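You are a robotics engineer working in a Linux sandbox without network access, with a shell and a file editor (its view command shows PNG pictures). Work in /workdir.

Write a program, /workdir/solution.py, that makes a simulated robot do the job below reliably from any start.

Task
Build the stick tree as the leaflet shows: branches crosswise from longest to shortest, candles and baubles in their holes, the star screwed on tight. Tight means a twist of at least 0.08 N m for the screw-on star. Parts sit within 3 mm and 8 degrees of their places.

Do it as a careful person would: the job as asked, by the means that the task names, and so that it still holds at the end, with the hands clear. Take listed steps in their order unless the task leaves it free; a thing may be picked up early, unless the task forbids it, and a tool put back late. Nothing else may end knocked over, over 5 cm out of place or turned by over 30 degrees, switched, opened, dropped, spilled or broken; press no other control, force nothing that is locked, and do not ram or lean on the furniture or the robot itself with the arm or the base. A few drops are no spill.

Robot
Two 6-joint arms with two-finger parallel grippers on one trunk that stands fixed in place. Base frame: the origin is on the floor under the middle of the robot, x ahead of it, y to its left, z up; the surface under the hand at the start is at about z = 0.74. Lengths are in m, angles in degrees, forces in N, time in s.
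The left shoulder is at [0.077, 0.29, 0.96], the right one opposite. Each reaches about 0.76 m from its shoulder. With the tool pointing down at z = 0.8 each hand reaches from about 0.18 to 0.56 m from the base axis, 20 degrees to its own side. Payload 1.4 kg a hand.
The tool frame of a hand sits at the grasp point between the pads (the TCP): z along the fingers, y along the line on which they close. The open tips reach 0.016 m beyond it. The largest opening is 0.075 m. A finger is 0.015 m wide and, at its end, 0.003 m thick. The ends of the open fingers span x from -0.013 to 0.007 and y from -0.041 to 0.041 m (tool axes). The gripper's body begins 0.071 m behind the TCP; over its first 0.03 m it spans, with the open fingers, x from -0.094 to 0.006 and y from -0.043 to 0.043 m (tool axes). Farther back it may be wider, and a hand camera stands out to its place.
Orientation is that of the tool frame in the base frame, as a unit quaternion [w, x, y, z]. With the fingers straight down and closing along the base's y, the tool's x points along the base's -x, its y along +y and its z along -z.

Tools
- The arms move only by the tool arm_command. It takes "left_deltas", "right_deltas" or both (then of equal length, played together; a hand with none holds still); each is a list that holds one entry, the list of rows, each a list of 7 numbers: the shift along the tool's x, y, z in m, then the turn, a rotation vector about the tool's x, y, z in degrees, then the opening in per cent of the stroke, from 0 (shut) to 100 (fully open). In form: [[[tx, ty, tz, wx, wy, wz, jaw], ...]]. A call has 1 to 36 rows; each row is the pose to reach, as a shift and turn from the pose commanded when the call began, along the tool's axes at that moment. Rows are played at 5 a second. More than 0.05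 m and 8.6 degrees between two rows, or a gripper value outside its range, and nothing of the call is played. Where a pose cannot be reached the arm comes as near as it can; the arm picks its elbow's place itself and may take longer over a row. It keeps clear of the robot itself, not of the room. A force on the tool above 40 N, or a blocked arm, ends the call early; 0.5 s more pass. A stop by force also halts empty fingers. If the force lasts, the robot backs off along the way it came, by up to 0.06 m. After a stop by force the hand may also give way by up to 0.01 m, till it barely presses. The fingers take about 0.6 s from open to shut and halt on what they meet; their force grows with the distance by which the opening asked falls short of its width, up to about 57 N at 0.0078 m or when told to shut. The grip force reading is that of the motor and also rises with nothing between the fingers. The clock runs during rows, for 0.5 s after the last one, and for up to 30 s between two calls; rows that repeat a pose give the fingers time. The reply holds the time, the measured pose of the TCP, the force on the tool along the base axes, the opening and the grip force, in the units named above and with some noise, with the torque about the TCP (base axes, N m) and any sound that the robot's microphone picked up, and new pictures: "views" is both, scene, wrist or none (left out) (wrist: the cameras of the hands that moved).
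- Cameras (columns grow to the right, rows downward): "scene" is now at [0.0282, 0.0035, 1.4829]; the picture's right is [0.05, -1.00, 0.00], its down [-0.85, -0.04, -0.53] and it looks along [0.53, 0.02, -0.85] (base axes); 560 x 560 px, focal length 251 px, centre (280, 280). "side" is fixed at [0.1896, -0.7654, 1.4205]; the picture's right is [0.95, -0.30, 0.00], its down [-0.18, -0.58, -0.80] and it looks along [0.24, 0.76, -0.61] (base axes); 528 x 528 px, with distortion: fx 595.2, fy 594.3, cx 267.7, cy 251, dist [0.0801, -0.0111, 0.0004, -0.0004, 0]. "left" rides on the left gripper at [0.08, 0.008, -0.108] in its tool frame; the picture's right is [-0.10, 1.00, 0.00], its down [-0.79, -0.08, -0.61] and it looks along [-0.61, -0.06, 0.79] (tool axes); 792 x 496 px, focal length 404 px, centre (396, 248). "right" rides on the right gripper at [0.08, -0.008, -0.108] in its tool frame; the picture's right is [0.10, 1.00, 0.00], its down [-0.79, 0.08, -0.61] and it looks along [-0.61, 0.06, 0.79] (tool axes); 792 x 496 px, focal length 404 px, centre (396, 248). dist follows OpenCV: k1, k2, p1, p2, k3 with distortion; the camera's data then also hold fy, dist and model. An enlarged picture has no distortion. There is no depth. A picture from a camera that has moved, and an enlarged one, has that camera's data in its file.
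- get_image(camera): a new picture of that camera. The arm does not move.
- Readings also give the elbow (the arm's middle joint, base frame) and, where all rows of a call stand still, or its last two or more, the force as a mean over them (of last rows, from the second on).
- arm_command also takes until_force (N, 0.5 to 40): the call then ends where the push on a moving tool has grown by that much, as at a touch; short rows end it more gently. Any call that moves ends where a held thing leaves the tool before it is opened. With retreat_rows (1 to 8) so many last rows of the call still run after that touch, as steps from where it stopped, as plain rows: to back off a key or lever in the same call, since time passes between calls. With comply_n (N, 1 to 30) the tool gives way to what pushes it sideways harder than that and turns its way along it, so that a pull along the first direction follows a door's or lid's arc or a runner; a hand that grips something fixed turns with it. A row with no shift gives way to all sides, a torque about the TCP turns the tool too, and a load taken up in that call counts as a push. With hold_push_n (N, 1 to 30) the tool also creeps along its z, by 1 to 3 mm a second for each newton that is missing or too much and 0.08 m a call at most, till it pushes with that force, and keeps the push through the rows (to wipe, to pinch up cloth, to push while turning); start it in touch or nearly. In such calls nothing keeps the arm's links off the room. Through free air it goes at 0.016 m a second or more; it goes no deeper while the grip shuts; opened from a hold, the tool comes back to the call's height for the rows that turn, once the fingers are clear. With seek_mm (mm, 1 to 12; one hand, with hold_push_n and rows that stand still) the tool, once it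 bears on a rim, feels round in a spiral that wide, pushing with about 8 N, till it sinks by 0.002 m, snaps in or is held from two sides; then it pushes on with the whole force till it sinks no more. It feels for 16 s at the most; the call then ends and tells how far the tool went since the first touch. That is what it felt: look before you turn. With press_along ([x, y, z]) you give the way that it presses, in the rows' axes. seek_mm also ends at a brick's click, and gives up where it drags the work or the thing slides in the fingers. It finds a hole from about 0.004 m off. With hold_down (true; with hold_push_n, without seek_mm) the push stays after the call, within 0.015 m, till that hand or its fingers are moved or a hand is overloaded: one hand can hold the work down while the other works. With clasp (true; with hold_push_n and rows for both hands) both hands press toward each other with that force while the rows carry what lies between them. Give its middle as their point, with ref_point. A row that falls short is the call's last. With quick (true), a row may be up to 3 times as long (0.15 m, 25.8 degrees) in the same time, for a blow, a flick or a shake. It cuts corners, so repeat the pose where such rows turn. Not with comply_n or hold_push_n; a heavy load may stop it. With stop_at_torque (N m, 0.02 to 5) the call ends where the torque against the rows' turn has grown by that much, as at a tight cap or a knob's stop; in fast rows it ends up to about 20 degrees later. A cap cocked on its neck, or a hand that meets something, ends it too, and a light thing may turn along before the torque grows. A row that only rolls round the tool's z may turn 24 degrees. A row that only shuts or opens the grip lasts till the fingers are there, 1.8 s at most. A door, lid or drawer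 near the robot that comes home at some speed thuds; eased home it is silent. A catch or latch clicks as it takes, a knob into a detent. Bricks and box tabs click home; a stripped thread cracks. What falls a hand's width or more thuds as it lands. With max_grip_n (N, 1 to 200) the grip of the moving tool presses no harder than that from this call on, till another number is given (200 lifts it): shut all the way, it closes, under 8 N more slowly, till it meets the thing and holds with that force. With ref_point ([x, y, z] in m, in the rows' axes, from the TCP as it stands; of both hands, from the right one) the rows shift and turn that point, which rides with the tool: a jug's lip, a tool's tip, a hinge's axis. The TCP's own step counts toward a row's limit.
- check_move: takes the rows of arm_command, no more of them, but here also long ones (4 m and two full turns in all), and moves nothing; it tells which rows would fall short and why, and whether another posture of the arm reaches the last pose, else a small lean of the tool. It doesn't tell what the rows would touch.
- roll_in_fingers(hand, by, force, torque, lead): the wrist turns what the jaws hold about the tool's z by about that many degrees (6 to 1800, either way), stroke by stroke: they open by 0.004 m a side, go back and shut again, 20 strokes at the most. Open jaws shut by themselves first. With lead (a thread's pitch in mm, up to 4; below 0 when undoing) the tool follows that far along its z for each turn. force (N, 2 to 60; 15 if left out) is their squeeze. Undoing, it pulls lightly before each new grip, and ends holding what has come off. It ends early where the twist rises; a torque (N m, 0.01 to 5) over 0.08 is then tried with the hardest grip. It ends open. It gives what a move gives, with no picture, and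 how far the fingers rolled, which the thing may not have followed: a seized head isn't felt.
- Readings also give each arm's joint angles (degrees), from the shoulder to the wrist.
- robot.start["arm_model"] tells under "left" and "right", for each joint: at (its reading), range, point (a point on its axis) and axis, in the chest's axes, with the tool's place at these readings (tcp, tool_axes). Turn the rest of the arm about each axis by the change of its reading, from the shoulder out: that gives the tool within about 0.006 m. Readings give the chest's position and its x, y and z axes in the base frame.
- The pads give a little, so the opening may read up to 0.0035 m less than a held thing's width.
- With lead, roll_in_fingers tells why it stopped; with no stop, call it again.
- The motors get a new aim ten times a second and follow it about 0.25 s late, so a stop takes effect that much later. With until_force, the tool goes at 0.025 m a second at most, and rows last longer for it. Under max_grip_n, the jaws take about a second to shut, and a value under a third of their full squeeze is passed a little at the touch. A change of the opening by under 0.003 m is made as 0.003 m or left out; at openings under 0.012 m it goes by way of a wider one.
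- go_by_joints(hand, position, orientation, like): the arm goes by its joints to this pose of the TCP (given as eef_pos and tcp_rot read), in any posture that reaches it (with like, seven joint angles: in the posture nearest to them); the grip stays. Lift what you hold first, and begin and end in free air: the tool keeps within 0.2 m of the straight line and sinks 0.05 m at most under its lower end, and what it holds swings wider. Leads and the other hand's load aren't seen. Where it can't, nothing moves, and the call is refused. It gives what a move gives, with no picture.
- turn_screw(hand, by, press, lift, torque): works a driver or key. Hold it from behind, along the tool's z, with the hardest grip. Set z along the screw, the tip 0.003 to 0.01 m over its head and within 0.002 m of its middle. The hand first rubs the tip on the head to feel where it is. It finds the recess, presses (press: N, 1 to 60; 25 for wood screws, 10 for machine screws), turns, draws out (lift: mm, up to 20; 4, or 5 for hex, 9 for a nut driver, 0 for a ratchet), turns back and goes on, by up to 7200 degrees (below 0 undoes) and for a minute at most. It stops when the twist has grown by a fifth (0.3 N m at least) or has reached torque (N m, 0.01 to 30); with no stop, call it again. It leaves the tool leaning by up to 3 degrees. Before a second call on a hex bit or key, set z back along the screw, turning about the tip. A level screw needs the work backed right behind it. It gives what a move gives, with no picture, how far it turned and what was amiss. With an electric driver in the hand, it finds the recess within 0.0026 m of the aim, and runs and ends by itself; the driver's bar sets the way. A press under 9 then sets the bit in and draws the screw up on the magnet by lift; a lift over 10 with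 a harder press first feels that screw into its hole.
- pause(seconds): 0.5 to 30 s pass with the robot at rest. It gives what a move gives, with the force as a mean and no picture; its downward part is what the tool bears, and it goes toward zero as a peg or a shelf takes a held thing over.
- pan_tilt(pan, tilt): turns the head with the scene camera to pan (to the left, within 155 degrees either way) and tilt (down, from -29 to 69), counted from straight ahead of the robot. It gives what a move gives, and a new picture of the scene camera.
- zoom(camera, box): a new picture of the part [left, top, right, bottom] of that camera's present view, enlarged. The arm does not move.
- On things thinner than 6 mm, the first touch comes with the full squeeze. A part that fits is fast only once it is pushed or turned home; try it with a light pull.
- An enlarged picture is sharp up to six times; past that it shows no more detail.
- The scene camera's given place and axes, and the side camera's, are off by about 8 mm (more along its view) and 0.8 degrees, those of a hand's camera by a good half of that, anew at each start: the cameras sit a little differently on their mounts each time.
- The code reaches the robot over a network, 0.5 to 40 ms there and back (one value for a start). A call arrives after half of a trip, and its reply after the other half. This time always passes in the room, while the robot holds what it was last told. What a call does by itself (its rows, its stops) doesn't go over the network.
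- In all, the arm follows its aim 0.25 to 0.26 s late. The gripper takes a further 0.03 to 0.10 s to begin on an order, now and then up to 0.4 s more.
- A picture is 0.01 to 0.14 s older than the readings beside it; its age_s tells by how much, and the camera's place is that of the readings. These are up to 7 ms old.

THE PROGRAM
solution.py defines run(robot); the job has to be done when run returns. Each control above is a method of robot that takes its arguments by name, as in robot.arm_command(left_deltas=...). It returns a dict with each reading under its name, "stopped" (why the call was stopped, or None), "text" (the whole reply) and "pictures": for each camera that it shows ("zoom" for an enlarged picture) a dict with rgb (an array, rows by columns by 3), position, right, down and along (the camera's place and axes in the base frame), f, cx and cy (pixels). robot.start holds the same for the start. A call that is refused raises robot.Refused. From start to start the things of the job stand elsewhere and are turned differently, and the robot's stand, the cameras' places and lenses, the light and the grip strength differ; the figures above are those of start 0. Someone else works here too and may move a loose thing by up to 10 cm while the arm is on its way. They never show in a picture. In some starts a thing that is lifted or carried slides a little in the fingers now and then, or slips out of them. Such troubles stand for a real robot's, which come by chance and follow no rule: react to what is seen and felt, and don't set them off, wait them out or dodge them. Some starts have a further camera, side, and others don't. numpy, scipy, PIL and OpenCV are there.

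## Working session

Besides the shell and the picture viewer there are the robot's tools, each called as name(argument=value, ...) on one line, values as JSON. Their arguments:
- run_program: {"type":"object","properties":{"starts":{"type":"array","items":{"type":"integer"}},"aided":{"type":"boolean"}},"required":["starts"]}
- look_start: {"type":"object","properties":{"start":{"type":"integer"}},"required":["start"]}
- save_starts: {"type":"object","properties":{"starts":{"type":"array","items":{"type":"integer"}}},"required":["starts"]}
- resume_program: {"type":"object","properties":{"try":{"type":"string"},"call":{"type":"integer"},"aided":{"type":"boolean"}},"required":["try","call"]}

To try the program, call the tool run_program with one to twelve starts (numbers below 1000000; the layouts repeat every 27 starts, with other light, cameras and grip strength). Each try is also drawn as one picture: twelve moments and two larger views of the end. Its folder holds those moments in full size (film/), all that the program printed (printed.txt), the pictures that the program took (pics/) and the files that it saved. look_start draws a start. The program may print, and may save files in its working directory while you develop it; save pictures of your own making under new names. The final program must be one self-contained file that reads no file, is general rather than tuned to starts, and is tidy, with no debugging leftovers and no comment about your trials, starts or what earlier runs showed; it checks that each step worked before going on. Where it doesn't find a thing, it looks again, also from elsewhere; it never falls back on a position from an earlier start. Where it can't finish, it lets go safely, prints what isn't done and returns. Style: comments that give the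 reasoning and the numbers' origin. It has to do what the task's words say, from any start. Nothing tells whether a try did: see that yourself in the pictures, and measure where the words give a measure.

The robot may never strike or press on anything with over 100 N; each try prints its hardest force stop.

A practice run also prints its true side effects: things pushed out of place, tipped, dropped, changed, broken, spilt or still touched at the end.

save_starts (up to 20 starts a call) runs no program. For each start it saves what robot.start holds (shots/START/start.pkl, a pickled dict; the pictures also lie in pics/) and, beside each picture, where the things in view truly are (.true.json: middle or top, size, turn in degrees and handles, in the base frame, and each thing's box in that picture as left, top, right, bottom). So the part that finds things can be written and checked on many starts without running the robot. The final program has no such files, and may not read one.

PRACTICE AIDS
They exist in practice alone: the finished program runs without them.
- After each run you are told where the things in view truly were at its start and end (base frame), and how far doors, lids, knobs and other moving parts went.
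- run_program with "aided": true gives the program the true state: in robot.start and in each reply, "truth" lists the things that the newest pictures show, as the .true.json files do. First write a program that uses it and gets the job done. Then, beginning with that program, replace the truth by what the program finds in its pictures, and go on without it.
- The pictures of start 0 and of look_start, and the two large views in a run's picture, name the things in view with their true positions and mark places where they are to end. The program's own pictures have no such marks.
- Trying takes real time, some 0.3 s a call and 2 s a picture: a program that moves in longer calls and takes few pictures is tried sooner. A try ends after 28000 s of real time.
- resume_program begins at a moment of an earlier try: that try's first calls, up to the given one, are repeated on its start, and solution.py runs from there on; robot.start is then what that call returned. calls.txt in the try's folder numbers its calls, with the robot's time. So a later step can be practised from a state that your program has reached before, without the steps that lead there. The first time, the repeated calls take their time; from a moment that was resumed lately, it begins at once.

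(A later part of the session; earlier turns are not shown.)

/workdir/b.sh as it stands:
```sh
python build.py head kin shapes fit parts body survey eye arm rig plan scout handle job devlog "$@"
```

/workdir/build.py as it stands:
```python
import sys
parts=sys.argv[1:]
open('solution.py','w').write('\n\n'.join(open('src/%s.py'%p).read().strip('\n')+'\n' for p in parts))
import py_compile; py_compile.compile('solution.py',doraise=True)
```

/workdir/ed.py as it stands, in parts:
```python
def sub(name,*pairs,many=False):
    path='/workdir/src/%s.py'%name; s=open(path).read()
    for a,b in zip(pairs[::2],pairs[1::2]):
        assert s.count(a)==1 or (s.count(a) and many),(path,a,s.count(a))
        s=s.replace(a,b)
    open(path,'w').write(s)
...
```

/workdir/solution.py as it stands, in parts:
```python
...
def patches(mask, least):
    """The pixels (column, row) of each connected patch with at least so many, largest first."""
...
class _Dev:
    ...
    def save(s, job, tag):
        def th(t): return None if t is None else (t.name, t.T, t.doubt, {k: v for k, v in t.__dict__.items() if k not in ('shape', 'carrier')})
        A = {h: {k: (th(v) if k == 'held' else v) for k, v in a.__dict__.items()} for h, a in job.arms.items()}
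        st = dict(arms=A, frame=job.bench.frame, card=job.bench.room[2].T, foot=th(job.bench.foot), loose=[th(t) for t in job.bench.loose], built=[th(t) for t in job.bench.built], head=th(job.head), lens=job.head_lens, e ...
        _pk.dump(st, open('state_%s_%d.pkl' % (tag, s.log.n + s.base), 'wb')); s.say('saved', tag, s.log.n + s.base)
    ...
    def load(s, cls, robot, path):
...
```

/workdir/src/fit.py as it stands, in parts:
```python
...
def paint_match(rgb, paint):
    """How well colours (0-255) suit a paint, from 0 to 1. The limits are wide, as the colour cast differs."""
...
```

```bash
cd /workdir; cat src/survey.py
```

```text
# ---------------------------------------------------------------- finding the parts

BOARD_TOP = 0.749  # the task gives the table at 0.74; the arms' calibration takes up any difference


def stitched(pictures):
    """Enlarged pictures from one camera as one picture, blended where they overlap."""
    f = pictures[0]["f"]
    spans = np.array([[-p["cx"], -p["cy"], p["rgb"].shape[1] - p["cx"], p["rgb"].shape[0] - p["cy"]]
                      for p in pictures]) * [[f / p["f"]] for p in pictures]
    corner = spans[:, :2].min(0)
    size = tuple(int(v) for v in spans[:, 2:].max(0) - corner)
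    total = np.zeros((size[1], size[0], 4), np.float32)
    for picture, span in zip(pictures, spans):
        ramps = [np.minimum(np.arange(1, n + 1), np.arange(n, 0, -1)) for n in picture["rgb"].shape[:2]]
        weight = np.outer(*ramps).astype(np.float32)[..., None]
        k = f / picture["f"]
        move = np.column_stack([k * np.eye(2), span[:2] - corner + (k - 1) / 2])
        total += cv2.warpAffine(np.dstack([picture["rgb"] * weight, weight]), move, size)
    rgb = np.rint(total[..., :3] / np.maximum(total[..., 3:], 1e-6)).astype(np.uint8)
    return dict(pictures[0], rgb=rgb, cx=-corner[0], cy=-corner[1])


def patches(mask, least):
    """The pixels (column, row) of each connected patch with at least so many, largest first."""
    count, labels, stats, _ = cv2.connectedComponentsWithStats(mask.astype(np.uint8))
    found = []
    for i in sorted(range(1, count), key=lambda i: -stats[i, 4]):
        x, y, w, h, area = stats[i]
        if area >= least:
            found.append(np.argwhere(labels[y:y + h, x:x + w] == i)[:, ::-1] + (x, y))
    return found


def silhouettes(view, things, grow=0):
    """The pixels that the things cover."""
    mask = np.zeros(view.rgb.shape[:2], np.uint8)
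    for thing in things:
        for corners in thing.shape.corners:
            uv, depth = view.project(apply(thing.T, corners))
            if depth.min() > 0.02:
                cv2.fillConvexPoly(mask, cv2.convexHull(np.rint(uv).astype(np.int32)), 1)
    return cv2.dilate(mask, np.ones((2 * grow + 1,) * 2, np.uint8)) > 0


def agreement(traces):
    """The share of all the traces' points that lie on a clear colour step."""
    weights = [t.weight.sum() for t in traces]
    return float(np.dot(weights, [t.agreement() for t in traces]) / max(sum(weights), 8))


def showed(thing):
    """Whether the last look showed a part where it is thought to be. A bauble has few points, and gleams."""
    return thing.score > (0.55 if thing.name == "bauble" else 0.65)


def undecided(thing):
    """Whether the views so far leave it open if a bauble stands or lies. One clear view gives some 30 votes."""
    most = max(thing.votes.values(), default=0)
    return thing.found_from is not None and len({(tilt > 0, floor) for (tilt, _, floor), votes in thing.votes.items() if votes > most - 20}) != 1


def stands_out(view, tone, by):
    """Where a tone (0-255) is greater than in the 12 cm round about."""
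    tone, half = np.clip(tone, 0, 255).astype(np.uint8), view.pixels(0.06, view.camera.p * (1, 1, 0) + BOARD_TOP * UP)
    return tone > cv2.medianBlur(tone, 2 * min(half, 120) + 1) + float(by)


def best_fit(views, guesses, others, search, keep=3):
    """The guess that suits the views best once it is fitted, with its agreement."""
    if len(guesses) > keep:
        def promise(guess):
            traces = [Trace(view, guess, others, max(4, view.pixels(search / 2, guess.p)), 5) for view in views]
            return sum(t.weight.sum() * t.best_shift(1)[1] for t in traces if t.n) / max(8, sum(t.weight.sum() for t in traces))
        guesses = sorted(guesses, key=promise, reverse=True)[:keep]
    scores = []
    for guess in guesses:
        before, pairs = guess.T, [(view, guess) for view in views]
        scores.append(agreement(fit(pairs, others, search, (3, 2, 1.2), 5)) - 0.006 * surprise(guess, before))
    return guesses[int(np.argmax(scores))], max(scores)


def find_foot(view):
    """The foot's pose from the red patch that comes nearest to its plate's size, or None."""
    found = []
    for pixels in patches(paint_match(view.soft, "red") > 0.5, 100):
        (x, y), sides, angle = cv2.minAreaRect(view.on_level(pixels, BOARD_TOP + 0.018)[:, :2].astype(np.float32))
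        found.append((abs(np.array(sides) - 0.118).max(), pose(rot_z(wrap(angle, 90)), (x, y, BOARD_TOP))))
    misfit, T = min(found, key=lambda f: f[0], default=(1, None))
    return T if misfit < 0.025 else None


def find_leaflet(view, frame):
    """The leaflet, at the pose behind the board where its outline is whitest inside against outside."""
    corners = leaflet_card(np.eye(4)).shape.corners[0][:4]
    rim = np.vstack([np.linspace(a, b, 12)[1:-1] for a, b in zip(corners, np.roll(corners, -1, 0))])
    inward = 0.04 * (corners.mean(0) - rim)
    places = np.array([(x, y, -BOARD_HEIGHT) for x in np.arange(0.15, 0.38, 0.005) for y in np.arange(-0.3, 0.4, 0.007)])
    found = []
    for yaw in np.arange(-30, 31, 1.5):
        points = apply(frame, places[:, None, None] + np.stack([rim + inward, rim - inward], 1) @ rot_z(yaw).T)
        white = view.colours(view.project(points)[0]) @ (-1, 0, 2)
        merit = np.tanh((white[..., 0] - white[..., 1]) / 60).sum(1)
        found.append((merit.max(), pose(rot_z(yaw), places[merit.argmax()])))
    return leaflet_card(frame @ max(found, key=lambda f: f[0])[1])


class Bench:
    """All that is known of the table: what is fixed, the loose parts and the parts that are built in."""

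    def __init__(self, frame):
        self.frame = frame
        self.fixed = fixtures(frame)
        self.room = [surroundings(frame), robot_stand()]
        self.foot = part("foot", frame.copy(), None)
        self.loose, self.built, self.phantoms = [], [], []  # phantoms looked like parts, but not from close by
        # With their margin, ways through free air keep over the height of a lying part, in case one is not known.
        self.carpet = Thing(Shape().box((1.2, 3.0), -0.3, 0.014, (0.385, 0)), frame)

    def things(self, but=()):
        return [t for t in self.fixed + [self.foot] + self.built + self.loose if not any(t is b for b in but)]

    def crown(self):
        """The room that the finished tree's branches take, down to the board."""
        s = Shape().box((BRANCH_WIDTH, BRANCH_LENGTHS[0]), 0, 0.1).box((BRANCH_LENGTHS[1], BRANCH_WIDTH), 0, 0.1)
        return Thing(s, self.foot.T)

    def floor(self, p):
        """The height of the board or table under a point."""
        x, y, _ = apply(inv(self.frame), p)
        return BOARD_TOP if -0.170 < x < 0.149 and abs(y) < 0.4 else BOARD_TOP - BOARD_HEIGHT

    def tops(self):
        """The heights of all that a part may have dropped onto, from the top down, and a test for such a place."""
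        things = [self.room[0], self.foot] + self.fixed[1:] + [t for t in self.built if t.name.startswith("branch")]
        heights = [-BOARD_HEIGHT, 0, RACK_HEIGHT, PLATE_HEIGHT] + [SOCKET_TOP + (i + 1) * BRANCH_HEIGHT for i in range(len(things) - 5)]
        solids = Solids(things)
        return [BOARD_TOP + h for h in heights[::-1]], lambda p, top: 0 < solids.gap(specks((*p[:2], top + 0.005))) < 0.008

    def on_floor(self, view, uv, height):
        """Where a sight line is `height` above the first top that it meets."""
        tops, bears = self.tops()
        return view.on_level(uv, next((top for top in tops if bears(view.on_level(uv, top + 0.008), top)), tops[-1]) + height)

    def keep_up(self, thing):
        """A view from afar may put a part some millimetres into the board or the table."""
        points = apply(thing.T, np.vstack(thing.shape.corners))
        depth = -Solids(self.fixed[3:4] + self.room[:1]).gap(specks(points))
        thing.T = shifted(thing.T, max(0, depth - 0.0005) * UP)

    def on_table(self, p):
        x, y, _ = apply(inv(self.frame), p)
        return -0.26 < x < 0.45 and abs(y) < 0.58

    def rack_holes(self):
        """Each hole's rack, and the pose of an ornament in it."""
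        return [(rack, rack.T @ pose(None, (0, y, RACK_HEIGHT - STEM_LENGTH)))
                for rack in self.fixed if rack.name == "rack" for y in RACK_HOLES]

    def unexplained(self, view, mask, least, covers, grounds=("board",)):
        """Patches in a mask, of at least `least` square metres, that no known thing but the `grounds` accounts for."""
        found = []
        for pixels in patches(mask & ~silhouettes(view, [t for t in self.things() if not t.name.startswith(grounds)], 2), 12):
            p = self.on_floor(view, pixels.mean(0), 0.01)
            area = len(pixels) * (np.linalg.norm(p - view.camera.p) / view.f) ** 2
            ahead = (p - view.camera.p) @ view.camera.T[:3, 2] > 0
            if ahead and area > least and self.on_table(p) and not hidden(view.camera.p, p[None], covers, 0)[0]:
                found.append((pixels, area))
        return found

    def branch_guesses(self, view, names, covers):
        """For each square hole in green, and each green patch, the branches that could lie there."""
        for pixels, _ in self.unexplained(view, paint_match(view.soft, "green") > 0.5, 4e-4, covers):
            mask = np.zeros(view.rgb.shape[:2], np.uint8)
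            mask[pixels[:, 1], pixels[:, 0]] = 1
            filled = np.zeros_like(mask)
            cv2.drawContours(filled, cv2.findContours(mask, cv2.RETR_EXTERNAL, cv2.CHAIN_APPROX_SIMPLE)[0], -1, 1, -1)
            scale = view.f / np.linalg.norm(view.on_level(pixels.mean(0), BOARD_TOP) - view.camera.p)
            dark = (filled > 0) & (view.soft[..., 1] < 0.5 * np.percentile(view.soft[mask > 0, 1], 70))
            holes = [h.mean(0) for h in patches(dark, 6e-5 * scale ** 2) if np.ptp(h, axis=0).max() < 0.024 * scale]
            for seed, height in [(h, BRANCH_HEIGHT) for h in holes] + [(pixels.mean(0), 0.013)]:
                # Its heading is the one along which a strip stays green farthest to both sides.
                p = view.on_level(seed, BOARD_TOP + height)
                yaws, steps = np.radians(np.arange(0, 180, 1.5)), np.arange(-0.14, 0.1401, 0.002)
                along = np.column_stack([np.cos(yaws), np.sin(yaws), 0 * yaws])[:, None, None]
                strip = p + along * steps[:, None, None] + np.cross(UP, along) * np.array([-0.009, 0.009])[:, None]
                uv = np.clip(np.rint(view.project(strip)[0]).astype(int), 0, view.size - 1)
                green = filled[uv[..., 1], uv[..., 0]].all(2)
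                reach = np.array([side[:, len(steps) // 2:].cumprod(1).sum(1) for side in (green, green[:, ::-1])])
                best = np.flatnonzero(reach.sum(0) >= reach.sum(0).max() - 2)
                yaw = np.degrees(np.angle(np.exp(2j * yaws[best]).sum()) / 2)
                lengths = 0.004 * reach[:, best].max(1) - 0.006
                rolls = (0,) if height == BRANCH_HEIGHT else (0, np.pi / 2)
                yield [part(name, pose(rot_z(yaw) @ rot([roll, 0, 0]), (*p[:2], BOARD_TOP + 0.009)))
                       for name in names for roll in rolls if abs(SHAPES[name].length - lengths).min() < 0.02]

    def postures(self, bauble):
        """Baubles whose ball is on the sight line along which this one's was found, by tilt, heading and floor.
        One stands on its stem, leans its ball on something, or lies with the stem any way round: on the floor,
        or in the air, as the ball is not quite round."""
        eye, ball, props = bauble.found_from, apply(bauble.T, BALL_CENTRE * UP), Solids(self.things([bauble]))
        found, near, (tops, bears) = {}, 0.003 * np.array([(1, 1, 0), (-1, -1, 0)]), self.tops()
        ways = (0, 360, BALL_CENTRE), (35, 20, 0.0195), (55, 15, 0.015), (75, 12, BALL_RADIUS), (112, 15, 0.009), (158, 45, 0.009)
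        for (tilt, step, height), floor in itertools.product(ways, tops):
            p = eye + (ball - eye) * (floor + height - eye[2]) / (ball[2] - eye[2])
            leans = 0 < tilt < 75
            if props.gap(specks(p)) < BALL_RADIUS + 0.003 if leans else any(bears(at, floor) for at in p + near):
                for yaw in range(0, 360, step):
                    T = pose(rot_z(yaw) @ rot([0, np.radians(tilt), 0]), p) @ pose(None, -BALL_CENTRE * UP)
                    if not leans or any(bears(at, floor) for at in T[:3, 3] + near):
                        found[tilt, yaw, floor] = part("bauble", T, FOUND_LYING if tilt else FOUND_STANDING)
        return found

    def weigh_postures(self, view, bauble, covers):
        """One view may show neither a bauble's thin stem nor how high its ball is, so the views vote on its posture."""
        guesses, others = self.postures(bauble), self.things([bauble]) + covers
        millimetre, votes = 0.001 * view.f / np.linalg.norm(bauble.p - view.camera.p), {}
        for key, guess in guesses.items():
            trace = Trace(view, guess, others, 3 + int(3 * millimetre), 2 * millimetre)
            # Stray edges give a share of about 0.2.
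            votes[key] = trace.n and (trace.best_shift(1 + int(millimetre))[1] - 0.2) * trace.weight.sum()
        if max(votes.values(), default=0) > 3:
            # Most baubles stand, on the board or the table, and a shadow may pass for a stem.
            bauble.votes = {key: 0.9 * bauble.votes.get(key, 0) + votes[key] + 6 * guess.T[2, 2] - 4 * (key[2] > BOARD_TOP)
                            for key, guess in guesses.items()}
            best = guesses[max(votes, key=bauble.votes.get)]
            if best.T[:3, 2] @ bauble.T[:3, 2] < 0.95 or gap(best.T, bauble.T)[0] > 0.006:
                bauble.score = agreement(fit([(view, best)], others, 0.003, (2, 1.2), 4))
                bauble.T, bauble.doubt = best.T, afresh(best)

    def guesses(self, view, kind, names, covers):
        """Groups of poses, each group for one place where a part of this kind may be."""
        yellow = view.soft[..., :2].min(2) - view.soft[..., 2]
        if kind in ORNAMENTS:
            yield from ([part(kind, T, SEATED)] for _, T in self.rack_holes())
        if kind == "branch":
            yield from self.branch_guesses(view, names, covers)
        elif kind == "rod":
            yield [part(kind, self.fixed[0].T.copy(), SEATED)]
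        elif kind == "lying rod":
            for mask in stands_out(view, yellow, 12), stands_out(view, 255 - view.soft[..., 1], 25):  # its top, and its shade
                for pixels, _ in self.unexplained(view, mask, 6e-4, covers):
                    points = view.on_level(pixels, self.on_floor(view, pixels.mean(0), ROD_WIDTH / 2)[2])
                    _, spread, axes = np.linalg.svd(np.cov(points.T))
                    if 0.03 ** 2 < spread[0] < 0.08 ** 2 and spread[1] < 0.01 ** 2:
                        yield [part("rod", pose(rot_z(heading(along)) @ LYING, points.mean(0) - back * along))
                               for along in (axes[0], -axes[0]) for back in np.arange(0.06, 0.15, 0.008)]
        elif kind == "lying candle":
            grey = 255 * view.soft.min(2) / (view.soft.max(2) + 20)
            for pixels, area in self.unexplained(view, stands_out(view, grey, 30), 1.5e-4, covers, ("board", "branch", "foot", "rack")):
                p, turns = self.on_floor(view, pixels.mean(0), CANDLE_WIDTH / 2), [rot_z(yaw) @ LYING for yaw in range(0, 360, 10)]
                if area < 9e-4:
                    yield [part("candle", pose(R, p - 0.031 * R[:, 2])) for R in turns]
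        elif kind == "bauble":
            # The brown of the racks may pass for a dull red.
            red = (paint_match(view.soft, "red") > 0.5) & (~silhouettes(view, self.fixed[:3], 2) | (view.soft[..., 0] > 2 * view.soft[..., 1] + 30))
            for pixels, area in self.unexplained(view, red, 0.4e-4, covers, ("board", "branch", "rack", "holder")):
                if area < 6e-4:
                    bauble = part("bauble", pose(None, self.on_floor(view, pixels.mean(0), BALL_CENTRE) - BALL_CENTRE * UP))
                    fit([(view, bauble)], self.things() + covers, 0.007, (2, 1.2), 4)
                    bauble.found_from = view.camera.p
                    self.weigh_postures(view, bauble, covers)
                    yield [bauble]
        elif kind == "star":
            # In bright light the star is as pale as the wood, but always yellower than what is round it.
            for pixels, area in self.unexplained(view, stands_out(view, yellow, 22), 4e-4, covers):
                p = self.on_floor(view, pixels.mean(0), 0.010) - 0.004 * UP
                turns = [rot_z(yaw) @ LYING @ rot_z(90) for yaw in range(0, 360, 12)]
                if area < 25e-4:
                    yield [part(kind, pose(R, p - 0.032 * R[:, 2])) for R in turns]

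    def find_tree(self, view, covers, least=0.002):
        """Follow the foot, with all that is built on it, if it has gone farther than `least`. Returns the fit's score."""
        tries = []
        for search, turn in ((0.004, 0), (0.004, -8), (0.03, 0), (0.03, -25), (0.03, 25), (0.11, 0)):
            move = turned(np.eye(4), np.radians(turn) * UP, self.foot.p)
            foot = part("foot", move @ self.foot.T, ((search, search, 0.0001), (0.02, 0.02, 5)))
            riders = [Thing(t.shape, move @ t.T, carrier=foot) for t in self.built]
            tries.append((agreement(fit([(view, foot)], riders + self.fixed + covers, search, (5, 3, 2, 1.2), 5)), foot.T))
            if tries[-1][0] > 0.7:
                break
        score, T = max(tries, key=lambda t: t[0])
        far, turn = gap(T, self.foot.T)
        if score > 0.45 and max(far, turn / 1000) > least:  # a degree moves its edges by a millimetre
            for thing in self.built:
                thing.T, thing.doubt = T @ inv(self.foot.T) @ thing.T, TOUCHED
            self.foot.T, self.foot.doubt = T, SLID
        return score

    def look_over(self, view, wanted, covers):
        """Bring the parts up to date from a view. `wanted` names all that should lie about."""
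        self.find_tree(view, covers)
        for thing in list(self.loose):
            trace, = fit([(view, thing.copy(NUDGED))], self.things([thing]) + covers, 0, (1.5,), 5)
            if trace.n > 0.4 * trace.expected > 0 and trace.agreement() < (0.45 if thing.name == "bauble" else 0.7):
                self.loose.remove(thing)
        self.find_parts(view, wanted, covers, 0.45)

    def find_parts(self, view, wanted, covers, least):
        """Add those of the wanted parts that a view shows with a score of at least `least`."""
        for kind in ("branch", "star", "rod", "candle", "bauble", "lying rod", "lying candle"):
            for _ in range(2):  # a part that lies against another shows better once that one is known
                missing = [name for name in self.missing(wanted) if name.startswith(kind.split()[-1])]
                groups = self.guesses(view, kind, sorted(set(missing)), covers) if missing else ()
                found = [best_fit([view], group, self.things() + covers, 0.004, 4) for group in groups if group]
                for thing, score in sorted(found, key=lambda f: self.doubted(f[0]) - f[1]):
                    enough = 0.8 if self.doubted(thing) else 0.7 if "lying" in kind else least
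                    if score > enough and thing.name in missing and not self.taken(thing):
                        thing.score = score
                        self.keep_up(thing)
                        self.loose.append(thing)
                        missing.remove(thing.name)

    def find_again(self, view, thing, covers):
        """Take a loose part to where a view shows one of its name, if it does."""
        wanted = [t.name for t in self.loose]
        self.loose.remove(thing)
        self.find_parts(view, wanted, covers, 0.65)
        if not self.missing(wanted):
            vars(thing).update(vars(self.loose.pop()))
        self.loose.append(thing)

    def doubted(self, thing):
        return any(t.name == thing.name and gap(t.T, thing.T)[0] < 0.03 for t in self.phantoms)

    def missing(self, wanted):
        return list((Counter(wanted) - Counter(t.name for t in self.loose)).elements())

    def taken(self, thing):
        """Whether another part already fills this one's middle."""
        middle = specks(apply(thing.T, thing.shape.beads[:, :3].mean(0)))
        return bool(self.loose + self.built) and Solids(self.loose + self.built).gap(middle) < 0.001
```

```bash
cd /workdir; cat src/scout.py src/xa.py src/xc.py; ls runs/031_start79 runs/031_start79/pics
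```

```text
# ---------------------------------------------------------------- getting to know the table

KIT = ["rod", "star"] + [f"branch {i + 1}" for i in range(len(BRANCH_LENGTHS))] + 4 * ["candle", "bauble"]
PARKED = {hand: pose(tool_axes(0, 0), (0.26, 0.42 * SIDE[hand], 1.0)) for hand in HANDS}  # out of the head's view


class Scout(Rig):
    """Finds the parts, and places to look at them from."""

    def wake(self):
        """Take the arms out of the way, find the foot, and fit the head's and the hands' cameras."""
        for arm in self.arms.values():
            self.anchor(arm, inverse(arm.hand, shifted(forward(arm.hand, arm.read), (-0.01, 0, 0.01))))
            self.line(arm, PARKED[arm.hand], 0.04, jaw=FULL_OPENING)
            arm.camera_mount = fit_mount([self.robot.start["pictures"][arm.hand], self.hand_picture(arm)], arm.told_mount)
            arm.adopt()
        for pan, tilt in ((0, 58), (0, 48), (20, 58), (-20, 58)):
            picture = self.robot.pan_tilt(pan=pan, tilt=tilt)["pictures"]["scene"]
            self.head = Thing(None, told_pose(picture), (0.02, 2), "head")
            self.head_lens = picture["f"], np.array([picture["cx"], picture["cy"]]), picture["rgb"].shape[1]
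            foot = find_foot(View(picture, self.head))
            if foot is not None:
                break
        else:
            raise Trouble("the tree's foot is not to be seen")
        view = self.table_view(foot)
        closer = find_foot(view)
        self.bench = Bench(foot if closer is None else closer)
        fit([(view, thing) for thing in self.bench.things() if thing.name != "board"], search=0.012, rounds=(4, 3))
        traces = fit([(view, thing) for thing in self.bench.things()], rounds=(3, 2, 1.2))
        DEV.say('head', [round(t.agreement(), 2) for t in traces], self.bench.frame[:3, 3], heading(self.bench.frame[:, 0]))
        self.head.doubt = 4 * self.head.covariance  # it was fitted to things that are only a few pixels high
        self.bench.room.append(find_leaflet(View(picture, self.head), self.bench.frame))
        self.survey(view)
        for arm in self.arms.values():
            self.calibrate(arm)
        self.bench.room[1].T = blend(*(arm.base for arm in self.arms.values()), 0.5)

    def table_view(self, foot):
        corners = list(itertools.product((-0.24, 0.3), (-0.56, 0.56), (0,)))
        return self.head_view(apply(foot, corners), 160)

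    def wanted(self):
        """The names of the parts that should lie about."""
        placed = self.bench.built + [arm.held for arm in self.arms.values() if arm.held]
        return list((Counter(KIT) - Counter(t.name for t in placed)).elements())

    def park(self, arm):
        if gap(arm.tool(), PARKED[arm.hand])[0] > 0.04:
            self.travel(arm, arm.solve(PARKED[arm.hand]))
        if arm.adrift:
            self.anchor(arm, arm.aim)

    def survey(self, view=None):
        """Bring the loose parts up to date with the head's camera."""
        if view is None:
            for arm in self.arms.values():
                self.park(arm)
            view = self.table_view(self.bench.frame)
        view.camera = self.head.copy()
        self.bench.look_over(view, self.wanted(), self.covers())
        self.overview = view
        DEV.say('survey', [(t.name, t.p.round(3).tolist()) for t in self.bench.loose], 'missing', self.bench.missing(self.wanted()))

    def viewpoint(self, arm, points, merit=None, avoid=None, margin=0.02, distances=(0.18, 0.22, 0.28), but=()):
        """Joint angles from which a hand's camera sees the points past its own fingers, or None. `merit` rates
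        a line of sight (camera to points); the arm keeps `margin` from all things and from the beads `avoid`."""
        points = np.atleast_2d(points)
        other = self.other(arm)
        things = self.bench.things() + self.bench.room
        solids = Solids(things, other.berth() if avoid is None else np.vstack([avoid, other.berth()]))
        screens = self.bench.things(but) + self.bench.room + [Cover(other.beads(carried=other.carried(held=False)))]
        options = []
        for azimuth, pitch in itertools.product(range(-180, 180, 15), range(0, 110, 15)):
            R = tool_axes(azimuth, pitch)
            for far, aside in itertools.product(distances, (0, -0.4, 0.4)):
                sight = far * R @ unit((-0.32, aside, 0.95))  # 20 degrees over the picture's middle, clear of the fingertips
                q = arm.solve(pose(R, points.mean(0) - sight - R @ arm.mount[:3, 3]))
                if arm.room(q) > 5:
                    worth = (merit(sight) if merit else 0.2 / far) - 0.1 * abs(aside) - 0.02 * abs(q - arm.q).sum()
                    options.append((worth, points.mean(0) - sight, q))
        best = None, None
        for worth, eye, q in sorted(options, key=lambda o: -o[0]):
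            if best[0] is not None and worth <= best[0]:
                break
            worth -= hidden(eye, points, screens, 0.001).mean()
            if (best[0] is None or worth > best[0]) and solids.gap(arm.beads(q)) > margin:
                best = worth, q
        return best[1]

    def sides_of(self, thing):
        """Bring a hand's camera to a part from three sides in turn, and yield that arm each time."""
        middle, sights = apply(thing.T, thing.shape.bounds[0]), []

        def merit(sight):
            return 0.2 / np.linalg.norm(sight) - max([0] + [unit(sight) @ earlier for earlier in sights])

        for arm in 2 * sorted(self.arms.values(), key=lambda arm: np.linalg.norm(arm.shoulder - middle)):
            self.park(self.other(arm))
            q = self.viewpoint(arm, [middle, middle + 0.02 * UP], merit, but=[thing])
            if q is not None and len(sights) < 3:
                self.travel(arm, q, FULL_OPENING)
                sights.append(unit(middle - arm.camera().p))
                yield arm

    def examine(self, thing):
        """Measure a loose part from close by, and forget it if it is not there."""
        for arm in self.sides_of(thing):
            thing.doubt = afresh(thing)
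            self.look([arm])
            DEV.say('examine', thing.name, thing.p.round(3), '%.2f %d' % (thing.score, thing.seen), 'up %.2f' % thing.T[2, 2], undecided(thing))
            if thing.score < 0.45:
                self.bench.find_again(self.views[0].fixed(), thing, self.covers())
            elif showed(thing) and not undecided(thing):
                return
        if thing.score < 0.45:
            self.bench.loose.remove(thing)
            self.bench.phantoms.append(thing)

    def search(self, name):
        """Look for a part with the hands' cameras, first where the head does not see: under and behind the tree."""
        grid = [(x, y, BOARD_TOP + 0.01) for x in np.arange(0.12, 0.7, 0.04) for y in np.arange(-0.52, 0.53, 0.04)]
        bench = self.bench
        left = np.array([p for p in grid if bench.on_table(p)])
        left = left[Solids(bench.fixed[:3] + [bench.foot] + bench.room).gaps(specks(left)) > 0.005]
        in_sight = ~hidden(self.head.p, left, bench.things() + self.covers(), 0.015)
        left = left[np.argsort(np.linalg.norm(left - bench.foot.p, axis=1) + in_sight)]
        for _ in range(16):
            if not len(left) or name not in bench.missing(self.wanted()):
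                break
            apart = np.linalg.norm(left - left[0], axis=1)
            done = apart < 0.03
            for arm in sorted(self.arms.values(), key=lambda arm: np.linalg.norm(arm.shoulder - left[0])):
                self.park(self.other(arm))
                q = self.viewpoint(arm, left[apart < 0.1], lambda sight: -0.3 * unit(sight)[2], None, 0.03, (0.25, 0.32))
                if q is not None:
                    self.travel(arm, q, FULL_OPENING)
                    self.look([arm])
                    view = self.views[0].fixed()
                    bench.find_parts(view, self.wanted(), self.covers(), 0.55)
                    near = view.inside(view.project(left)[0], 50) & (np.linalg.norm(left - view.camera.p, axis=1) < 0.45)
                    done |= near & ~hidden(view.camera.p, left, bench.things() + self.covers(), 0.005)
                    DEV.say('search', arm.hand, left[0], done.sum(), 'of', len(left), bench.missing(self.wanted()))
                    break
            left = left[~done]

    def calibrate(self, arm):
        """Look at the table from a few very different postures, which settles the arm's model."""
        for turn in range(8):
            spot = apply(self.bench.frame, (0.04, SIDE[arm.hand] * (0.0, 0.16, -0.04, 0.1)[turn % 4], 0.03))
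            toward = tool_axes(SIDE[arm.hand] * (-35, -85, -10, 40, -70, 0, 70, -40)[turn], (40, 60, 75, 45, 40, 30, 50, 70)[turn])[:, 2]
            q = self.viewpoint(arm, spot, lambda sight: unit(sight) @ toward, None, 0.035 + 1.3 * arm.unsure, (0.24, 0.3, 0.38))
            with suppress(Trouble):  # one view more or less does not matter
                self.travel(arm, q)
                before = arm.tool()
                ok = self.look([arm])
                if ok and arm.unsure < ROUGH:
                    self.bench.find_parts(self.views[0].fixed(), self.wanted(), self.covers(), 0.7)
                DEV.say('calib', arm.hand, ok, 'unsure %.1f' % (arm.unsure * 1000), 'moved', gap(before, arm.tool()))
        self.park(arm)
def run(robot):
    robot = DEV.log = _Log(robot)
    job = Job(robot)
    try:
        try:
            job.wake()
            DEV.save(job, 'awake')
            job.build()
            print('DONE')
        except (Trouble, robot.Refused) as trouble:
            print('FAILED', trouble, len(job.bench.built))
        job.leave()
    except Exception:
        import traceback
        DEV.say(traceback.format_exc()); print('CRASH', traceback.format_exc()[-90:], len(job.bench.built))
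    DEV.save(job, 'end')
def run(robot):
    import time
    t0 = time.time()
    robot = DEV.log = _Log(robot)
    job = Job(robot)
    DEV.say('T0', t0)
    try:
        job.wake()
        DEV.save(job, 'awake')
        for thing in list(job.bench.loose):
            if undecided(thing):
                job.examine(thing)
        DEV.save(job, 'seen')
        print('OK', job.bench.missing(job.wanted()))
    except (Trouble, robot.Refused) as trouble:
        print('FAILED', trouble)
    job.leave()
    DEV.say('T1', time.time())
runs/031_start79:
calls.txt
dev.txt
film
film.png
log00.pkl
pics
printed.txt
solution.py

runs/031_start79/pics:
000_left.json
000_left.png
000_right.json
000_right.png
000_scene.json
000_scene.png
000_side.json
000_side.png
003_left.json
003_left.png
007_right.json
007_right.png
008_scene.json
008_scene.png
009_scene.json
009_scene.png
010_scene.json
010_scene.png
011_scene.json
011_scene.png
```

```bash
cd /workdir; grep -n "def paint_match" -A22 src/fit.py; cat > t120.py <<'E'
import sys,json,numpy as np,cv2
from PIL import Image
import solution as S
ims=[]
for n in ('008','009'):
    rgb=np.array(Image.open(f'runs/031_start79/pics/{n}_scene.png').convert('RGB'))
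    soft=cv2.GaussianBlur(rgb.astype(np.float32),(0,0),0.8)
    m=(S.paint_match(soft,'red')*255).astype(np.uint8)
    ims.append(np.hstack([rgb,np.dstack([m]*3)]))
Image.fromarray(ims[0]).save('tmp/a.png')
E
python t120.py
```

```text
4:def paint_match(rgb, paint):
5-    """How well colours (0-255) suit a paint, from 0 to 1. The limits are wide, as the colour cast differs."""
6-    r, g, b = (rgb[..., i].astype(np.float32) + 4 for i in range(3))
7-
8-    def above(x, low, high):
9-        return np.clip((x - low) / (high - low), 0, 1)
10-
11-    if paint == "green":
12-        return above(g / np.maximum(r, b), 1.15, 1.35)
13-    if paint == "red":
14-        return above(r / g, 1.5, 1.9) * above(b / g, 0.6, 0.8)
15-    if paint == "brown":
16-        return above(r / g, 1.02, 1.15) * above(-r / g, -4.0, -3.0)
17-    if paint == "wood":
18-        return above(r / b, 1.15, 1.4) * above(r / g, 0.8, 0.9) * above(-r / g, -2.2, -1.8)
19-    if paint == "white":
20-        return above(np.minimum(np.minimum(r, g), b) / np.maximum(r, g), 0.4, 0.6) * above(g, 25, 50)
21-    if paint in ("yellow", "brass"):
22-        return np.maximum(above(g / b, 1.3, 1.7), above(g, 200, 240)) * above(r / g, 0.8, 0.9) * above(-r / g, -2.2, -1.8)
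23-    if paint == "flame":
24-        return above(r / g, 1.2, 1.5) * above(g / b, 1.1, 1.5)
25-    if paint == "black":
26-        return above(-np.maximum(r, g), -170, -110)
```

View /workdir/tmp/a.png

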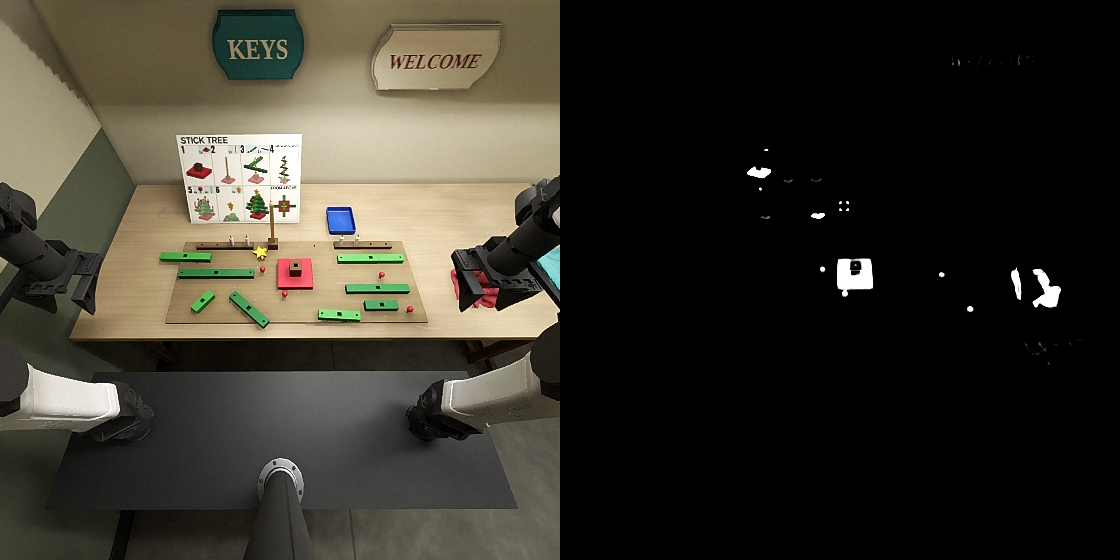

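```bash
cd /workdir; cp -r src src_bak13; cat ed.py; python - <<'E'
from ed import *
sub('survey','''    found = []
    for pixels in patches(paint_match(view.soft, "red") > 0.5, 100):
''','''    found, red = [], (paint_match(view.soft, "red") > 0.5).astype(np.uint8)
    # A bauble may seem joined to the plate: rub out what is under 24 mm wide at the table's distance.
    brush = np.ones((round(0.024 / 0.85 * view.f) | 1,) * 2, np.uint8)
    for pixels in patches(red, 100) + patches(cv2.morphologyEx(red, cv2.MORPH_OPEN, brush), 100):
''')
E
sh b.sh xa; cat dv.py; cat > t121.py <<'E'
import glob,json,numpy as np,cv2,os
from PIL import Image
import solution as S
for d in sorted(glob.glob('runs/02[5-9]*')+glob.glob('runs/03*')):
    fs=sorted(f for f in glob.glob(d+'/pics/0*_scene.png') if not f.endswith('000_scene.png'))
    if not fs: continue
    j=json.load(open(fs[0][:-3]+'json'))
    if d.endswith('start79'): print(j)
E
python t121.py
```

```text
def sub(name,*pairs,many=False):
    path='/workdir/src/%s.py'%name; s=open(path).read()
    for a,b in zip(pairs[::2],pairs[1::2]):
        assert s.count(a)==1 or (s.count(a) and many),(path,a,s.count(a))
        s=s.replace(a,b)
    open(path,'w').write(s)
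def cut(name,start,end,new):
    path='/workdir/src/%s.py'%name; s=open(path).read(); a=s.index(start); b=s.index(end,a+1) if end else len(s)
    open(path,'w').write(s[:a]+new+s[b:])
"""dev helpers"""
import pickle, glob, json, os, sys
def load_src(*names, g=None):
    for n in names: exec(compile(open('/workdir/src/%s.py' % n).read(), n + '.py', 'exec'), g)
import numpy as np, cv2
np.set_printoptions(precision=4, suppress=True, linewidth=170)
class Pic(dict):
    def __missing__(s, k):
        if k == 'rgb':
            return cv2.imdecode(np.frombuffer(s['jpg'], np.uint8), 1)
        raise KeyError(k)
def load_log(run):
    d = run if os.path.isdir(run) else sorted(glob.glob('/workdir/runs/%s*' % run))[0]
    out = []
    for name in sorted(glob.glob(d + '/log*.pkl')):
        f = open(name, 'rb')
        while True:
            try: e = pickle.load(f)
            except Exception: break
            if e[3].get('pictures'): e[3]['pictures'] = {c: Pic(p) for c, p in e[3]['pictures'].items()}
            out.append(e)
    return out
def calls(run): return {e[0]: e for e in load_log(run) if e[1] != 'note'}
def draw(view, traces=(), scale=1, label=None):
    im = cv2.resize(view.rgb, None, fx=scale, fy=scale, interpolation=cv2.INTER_CUBIC).copy()
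    for t in traces:
        if t.view is not view or not t.n: continue
        miss = t.misfit()[0]; uv = view.project(t.local @ t.thing.T[:3, :3].T + t.thing.T[:3, 3])[0]
        for p, m, w in zip(uv, miss, t.trust):
            c = (0, 255, 255) if (w > 0.2 and abs(m) < 1.5) else (255, 0, 255)
            cv2.circle(im, tuple(int(v) for v in np.rint(((p + 0.5) * scale - 0.5) * 16)), 18, c, -1, cv2.LINE_AA, 4)
    if label: cv2.putText(im, str(label), (4, 16), 0, 0.55, (255, 255, 0), 2)
    return im
def sheet(ims, out='/workdir/tmp/a.png', cols=2, scale=1.0):
    ims = [cv2.resize(i, None, fx=scale, fy=scale, interpolation=cv2.INTER_AREA) if scale != 1 else i for i in ims]
    h = max(i.shape[0] for i in ims); w = max(i.shape[1] for i in ims); rows = -(-len(ims) // cols)
    M = np.zeros((h * rows, w * cols, 3), np.uint8)
    for k, i in enumerate(ims): M[k // cols * h:k // cols * h + i.shape[0], k % cols * w:k % cols * w + i.shape[1]] = i
    cv2.imwrite(out, M[..., ::-1])
{'position': [0.0285, 0.0, 1.4831], 'right': [0.0007, -1.0, 0.0], 'down': [-0.848, -0.0006, -0.53], 'along': [0.53, 0.0004, -0.848], 'f': 255.1, 'cx': 280.0, 'cy': 280.0, 'age_s': 0.04}
```

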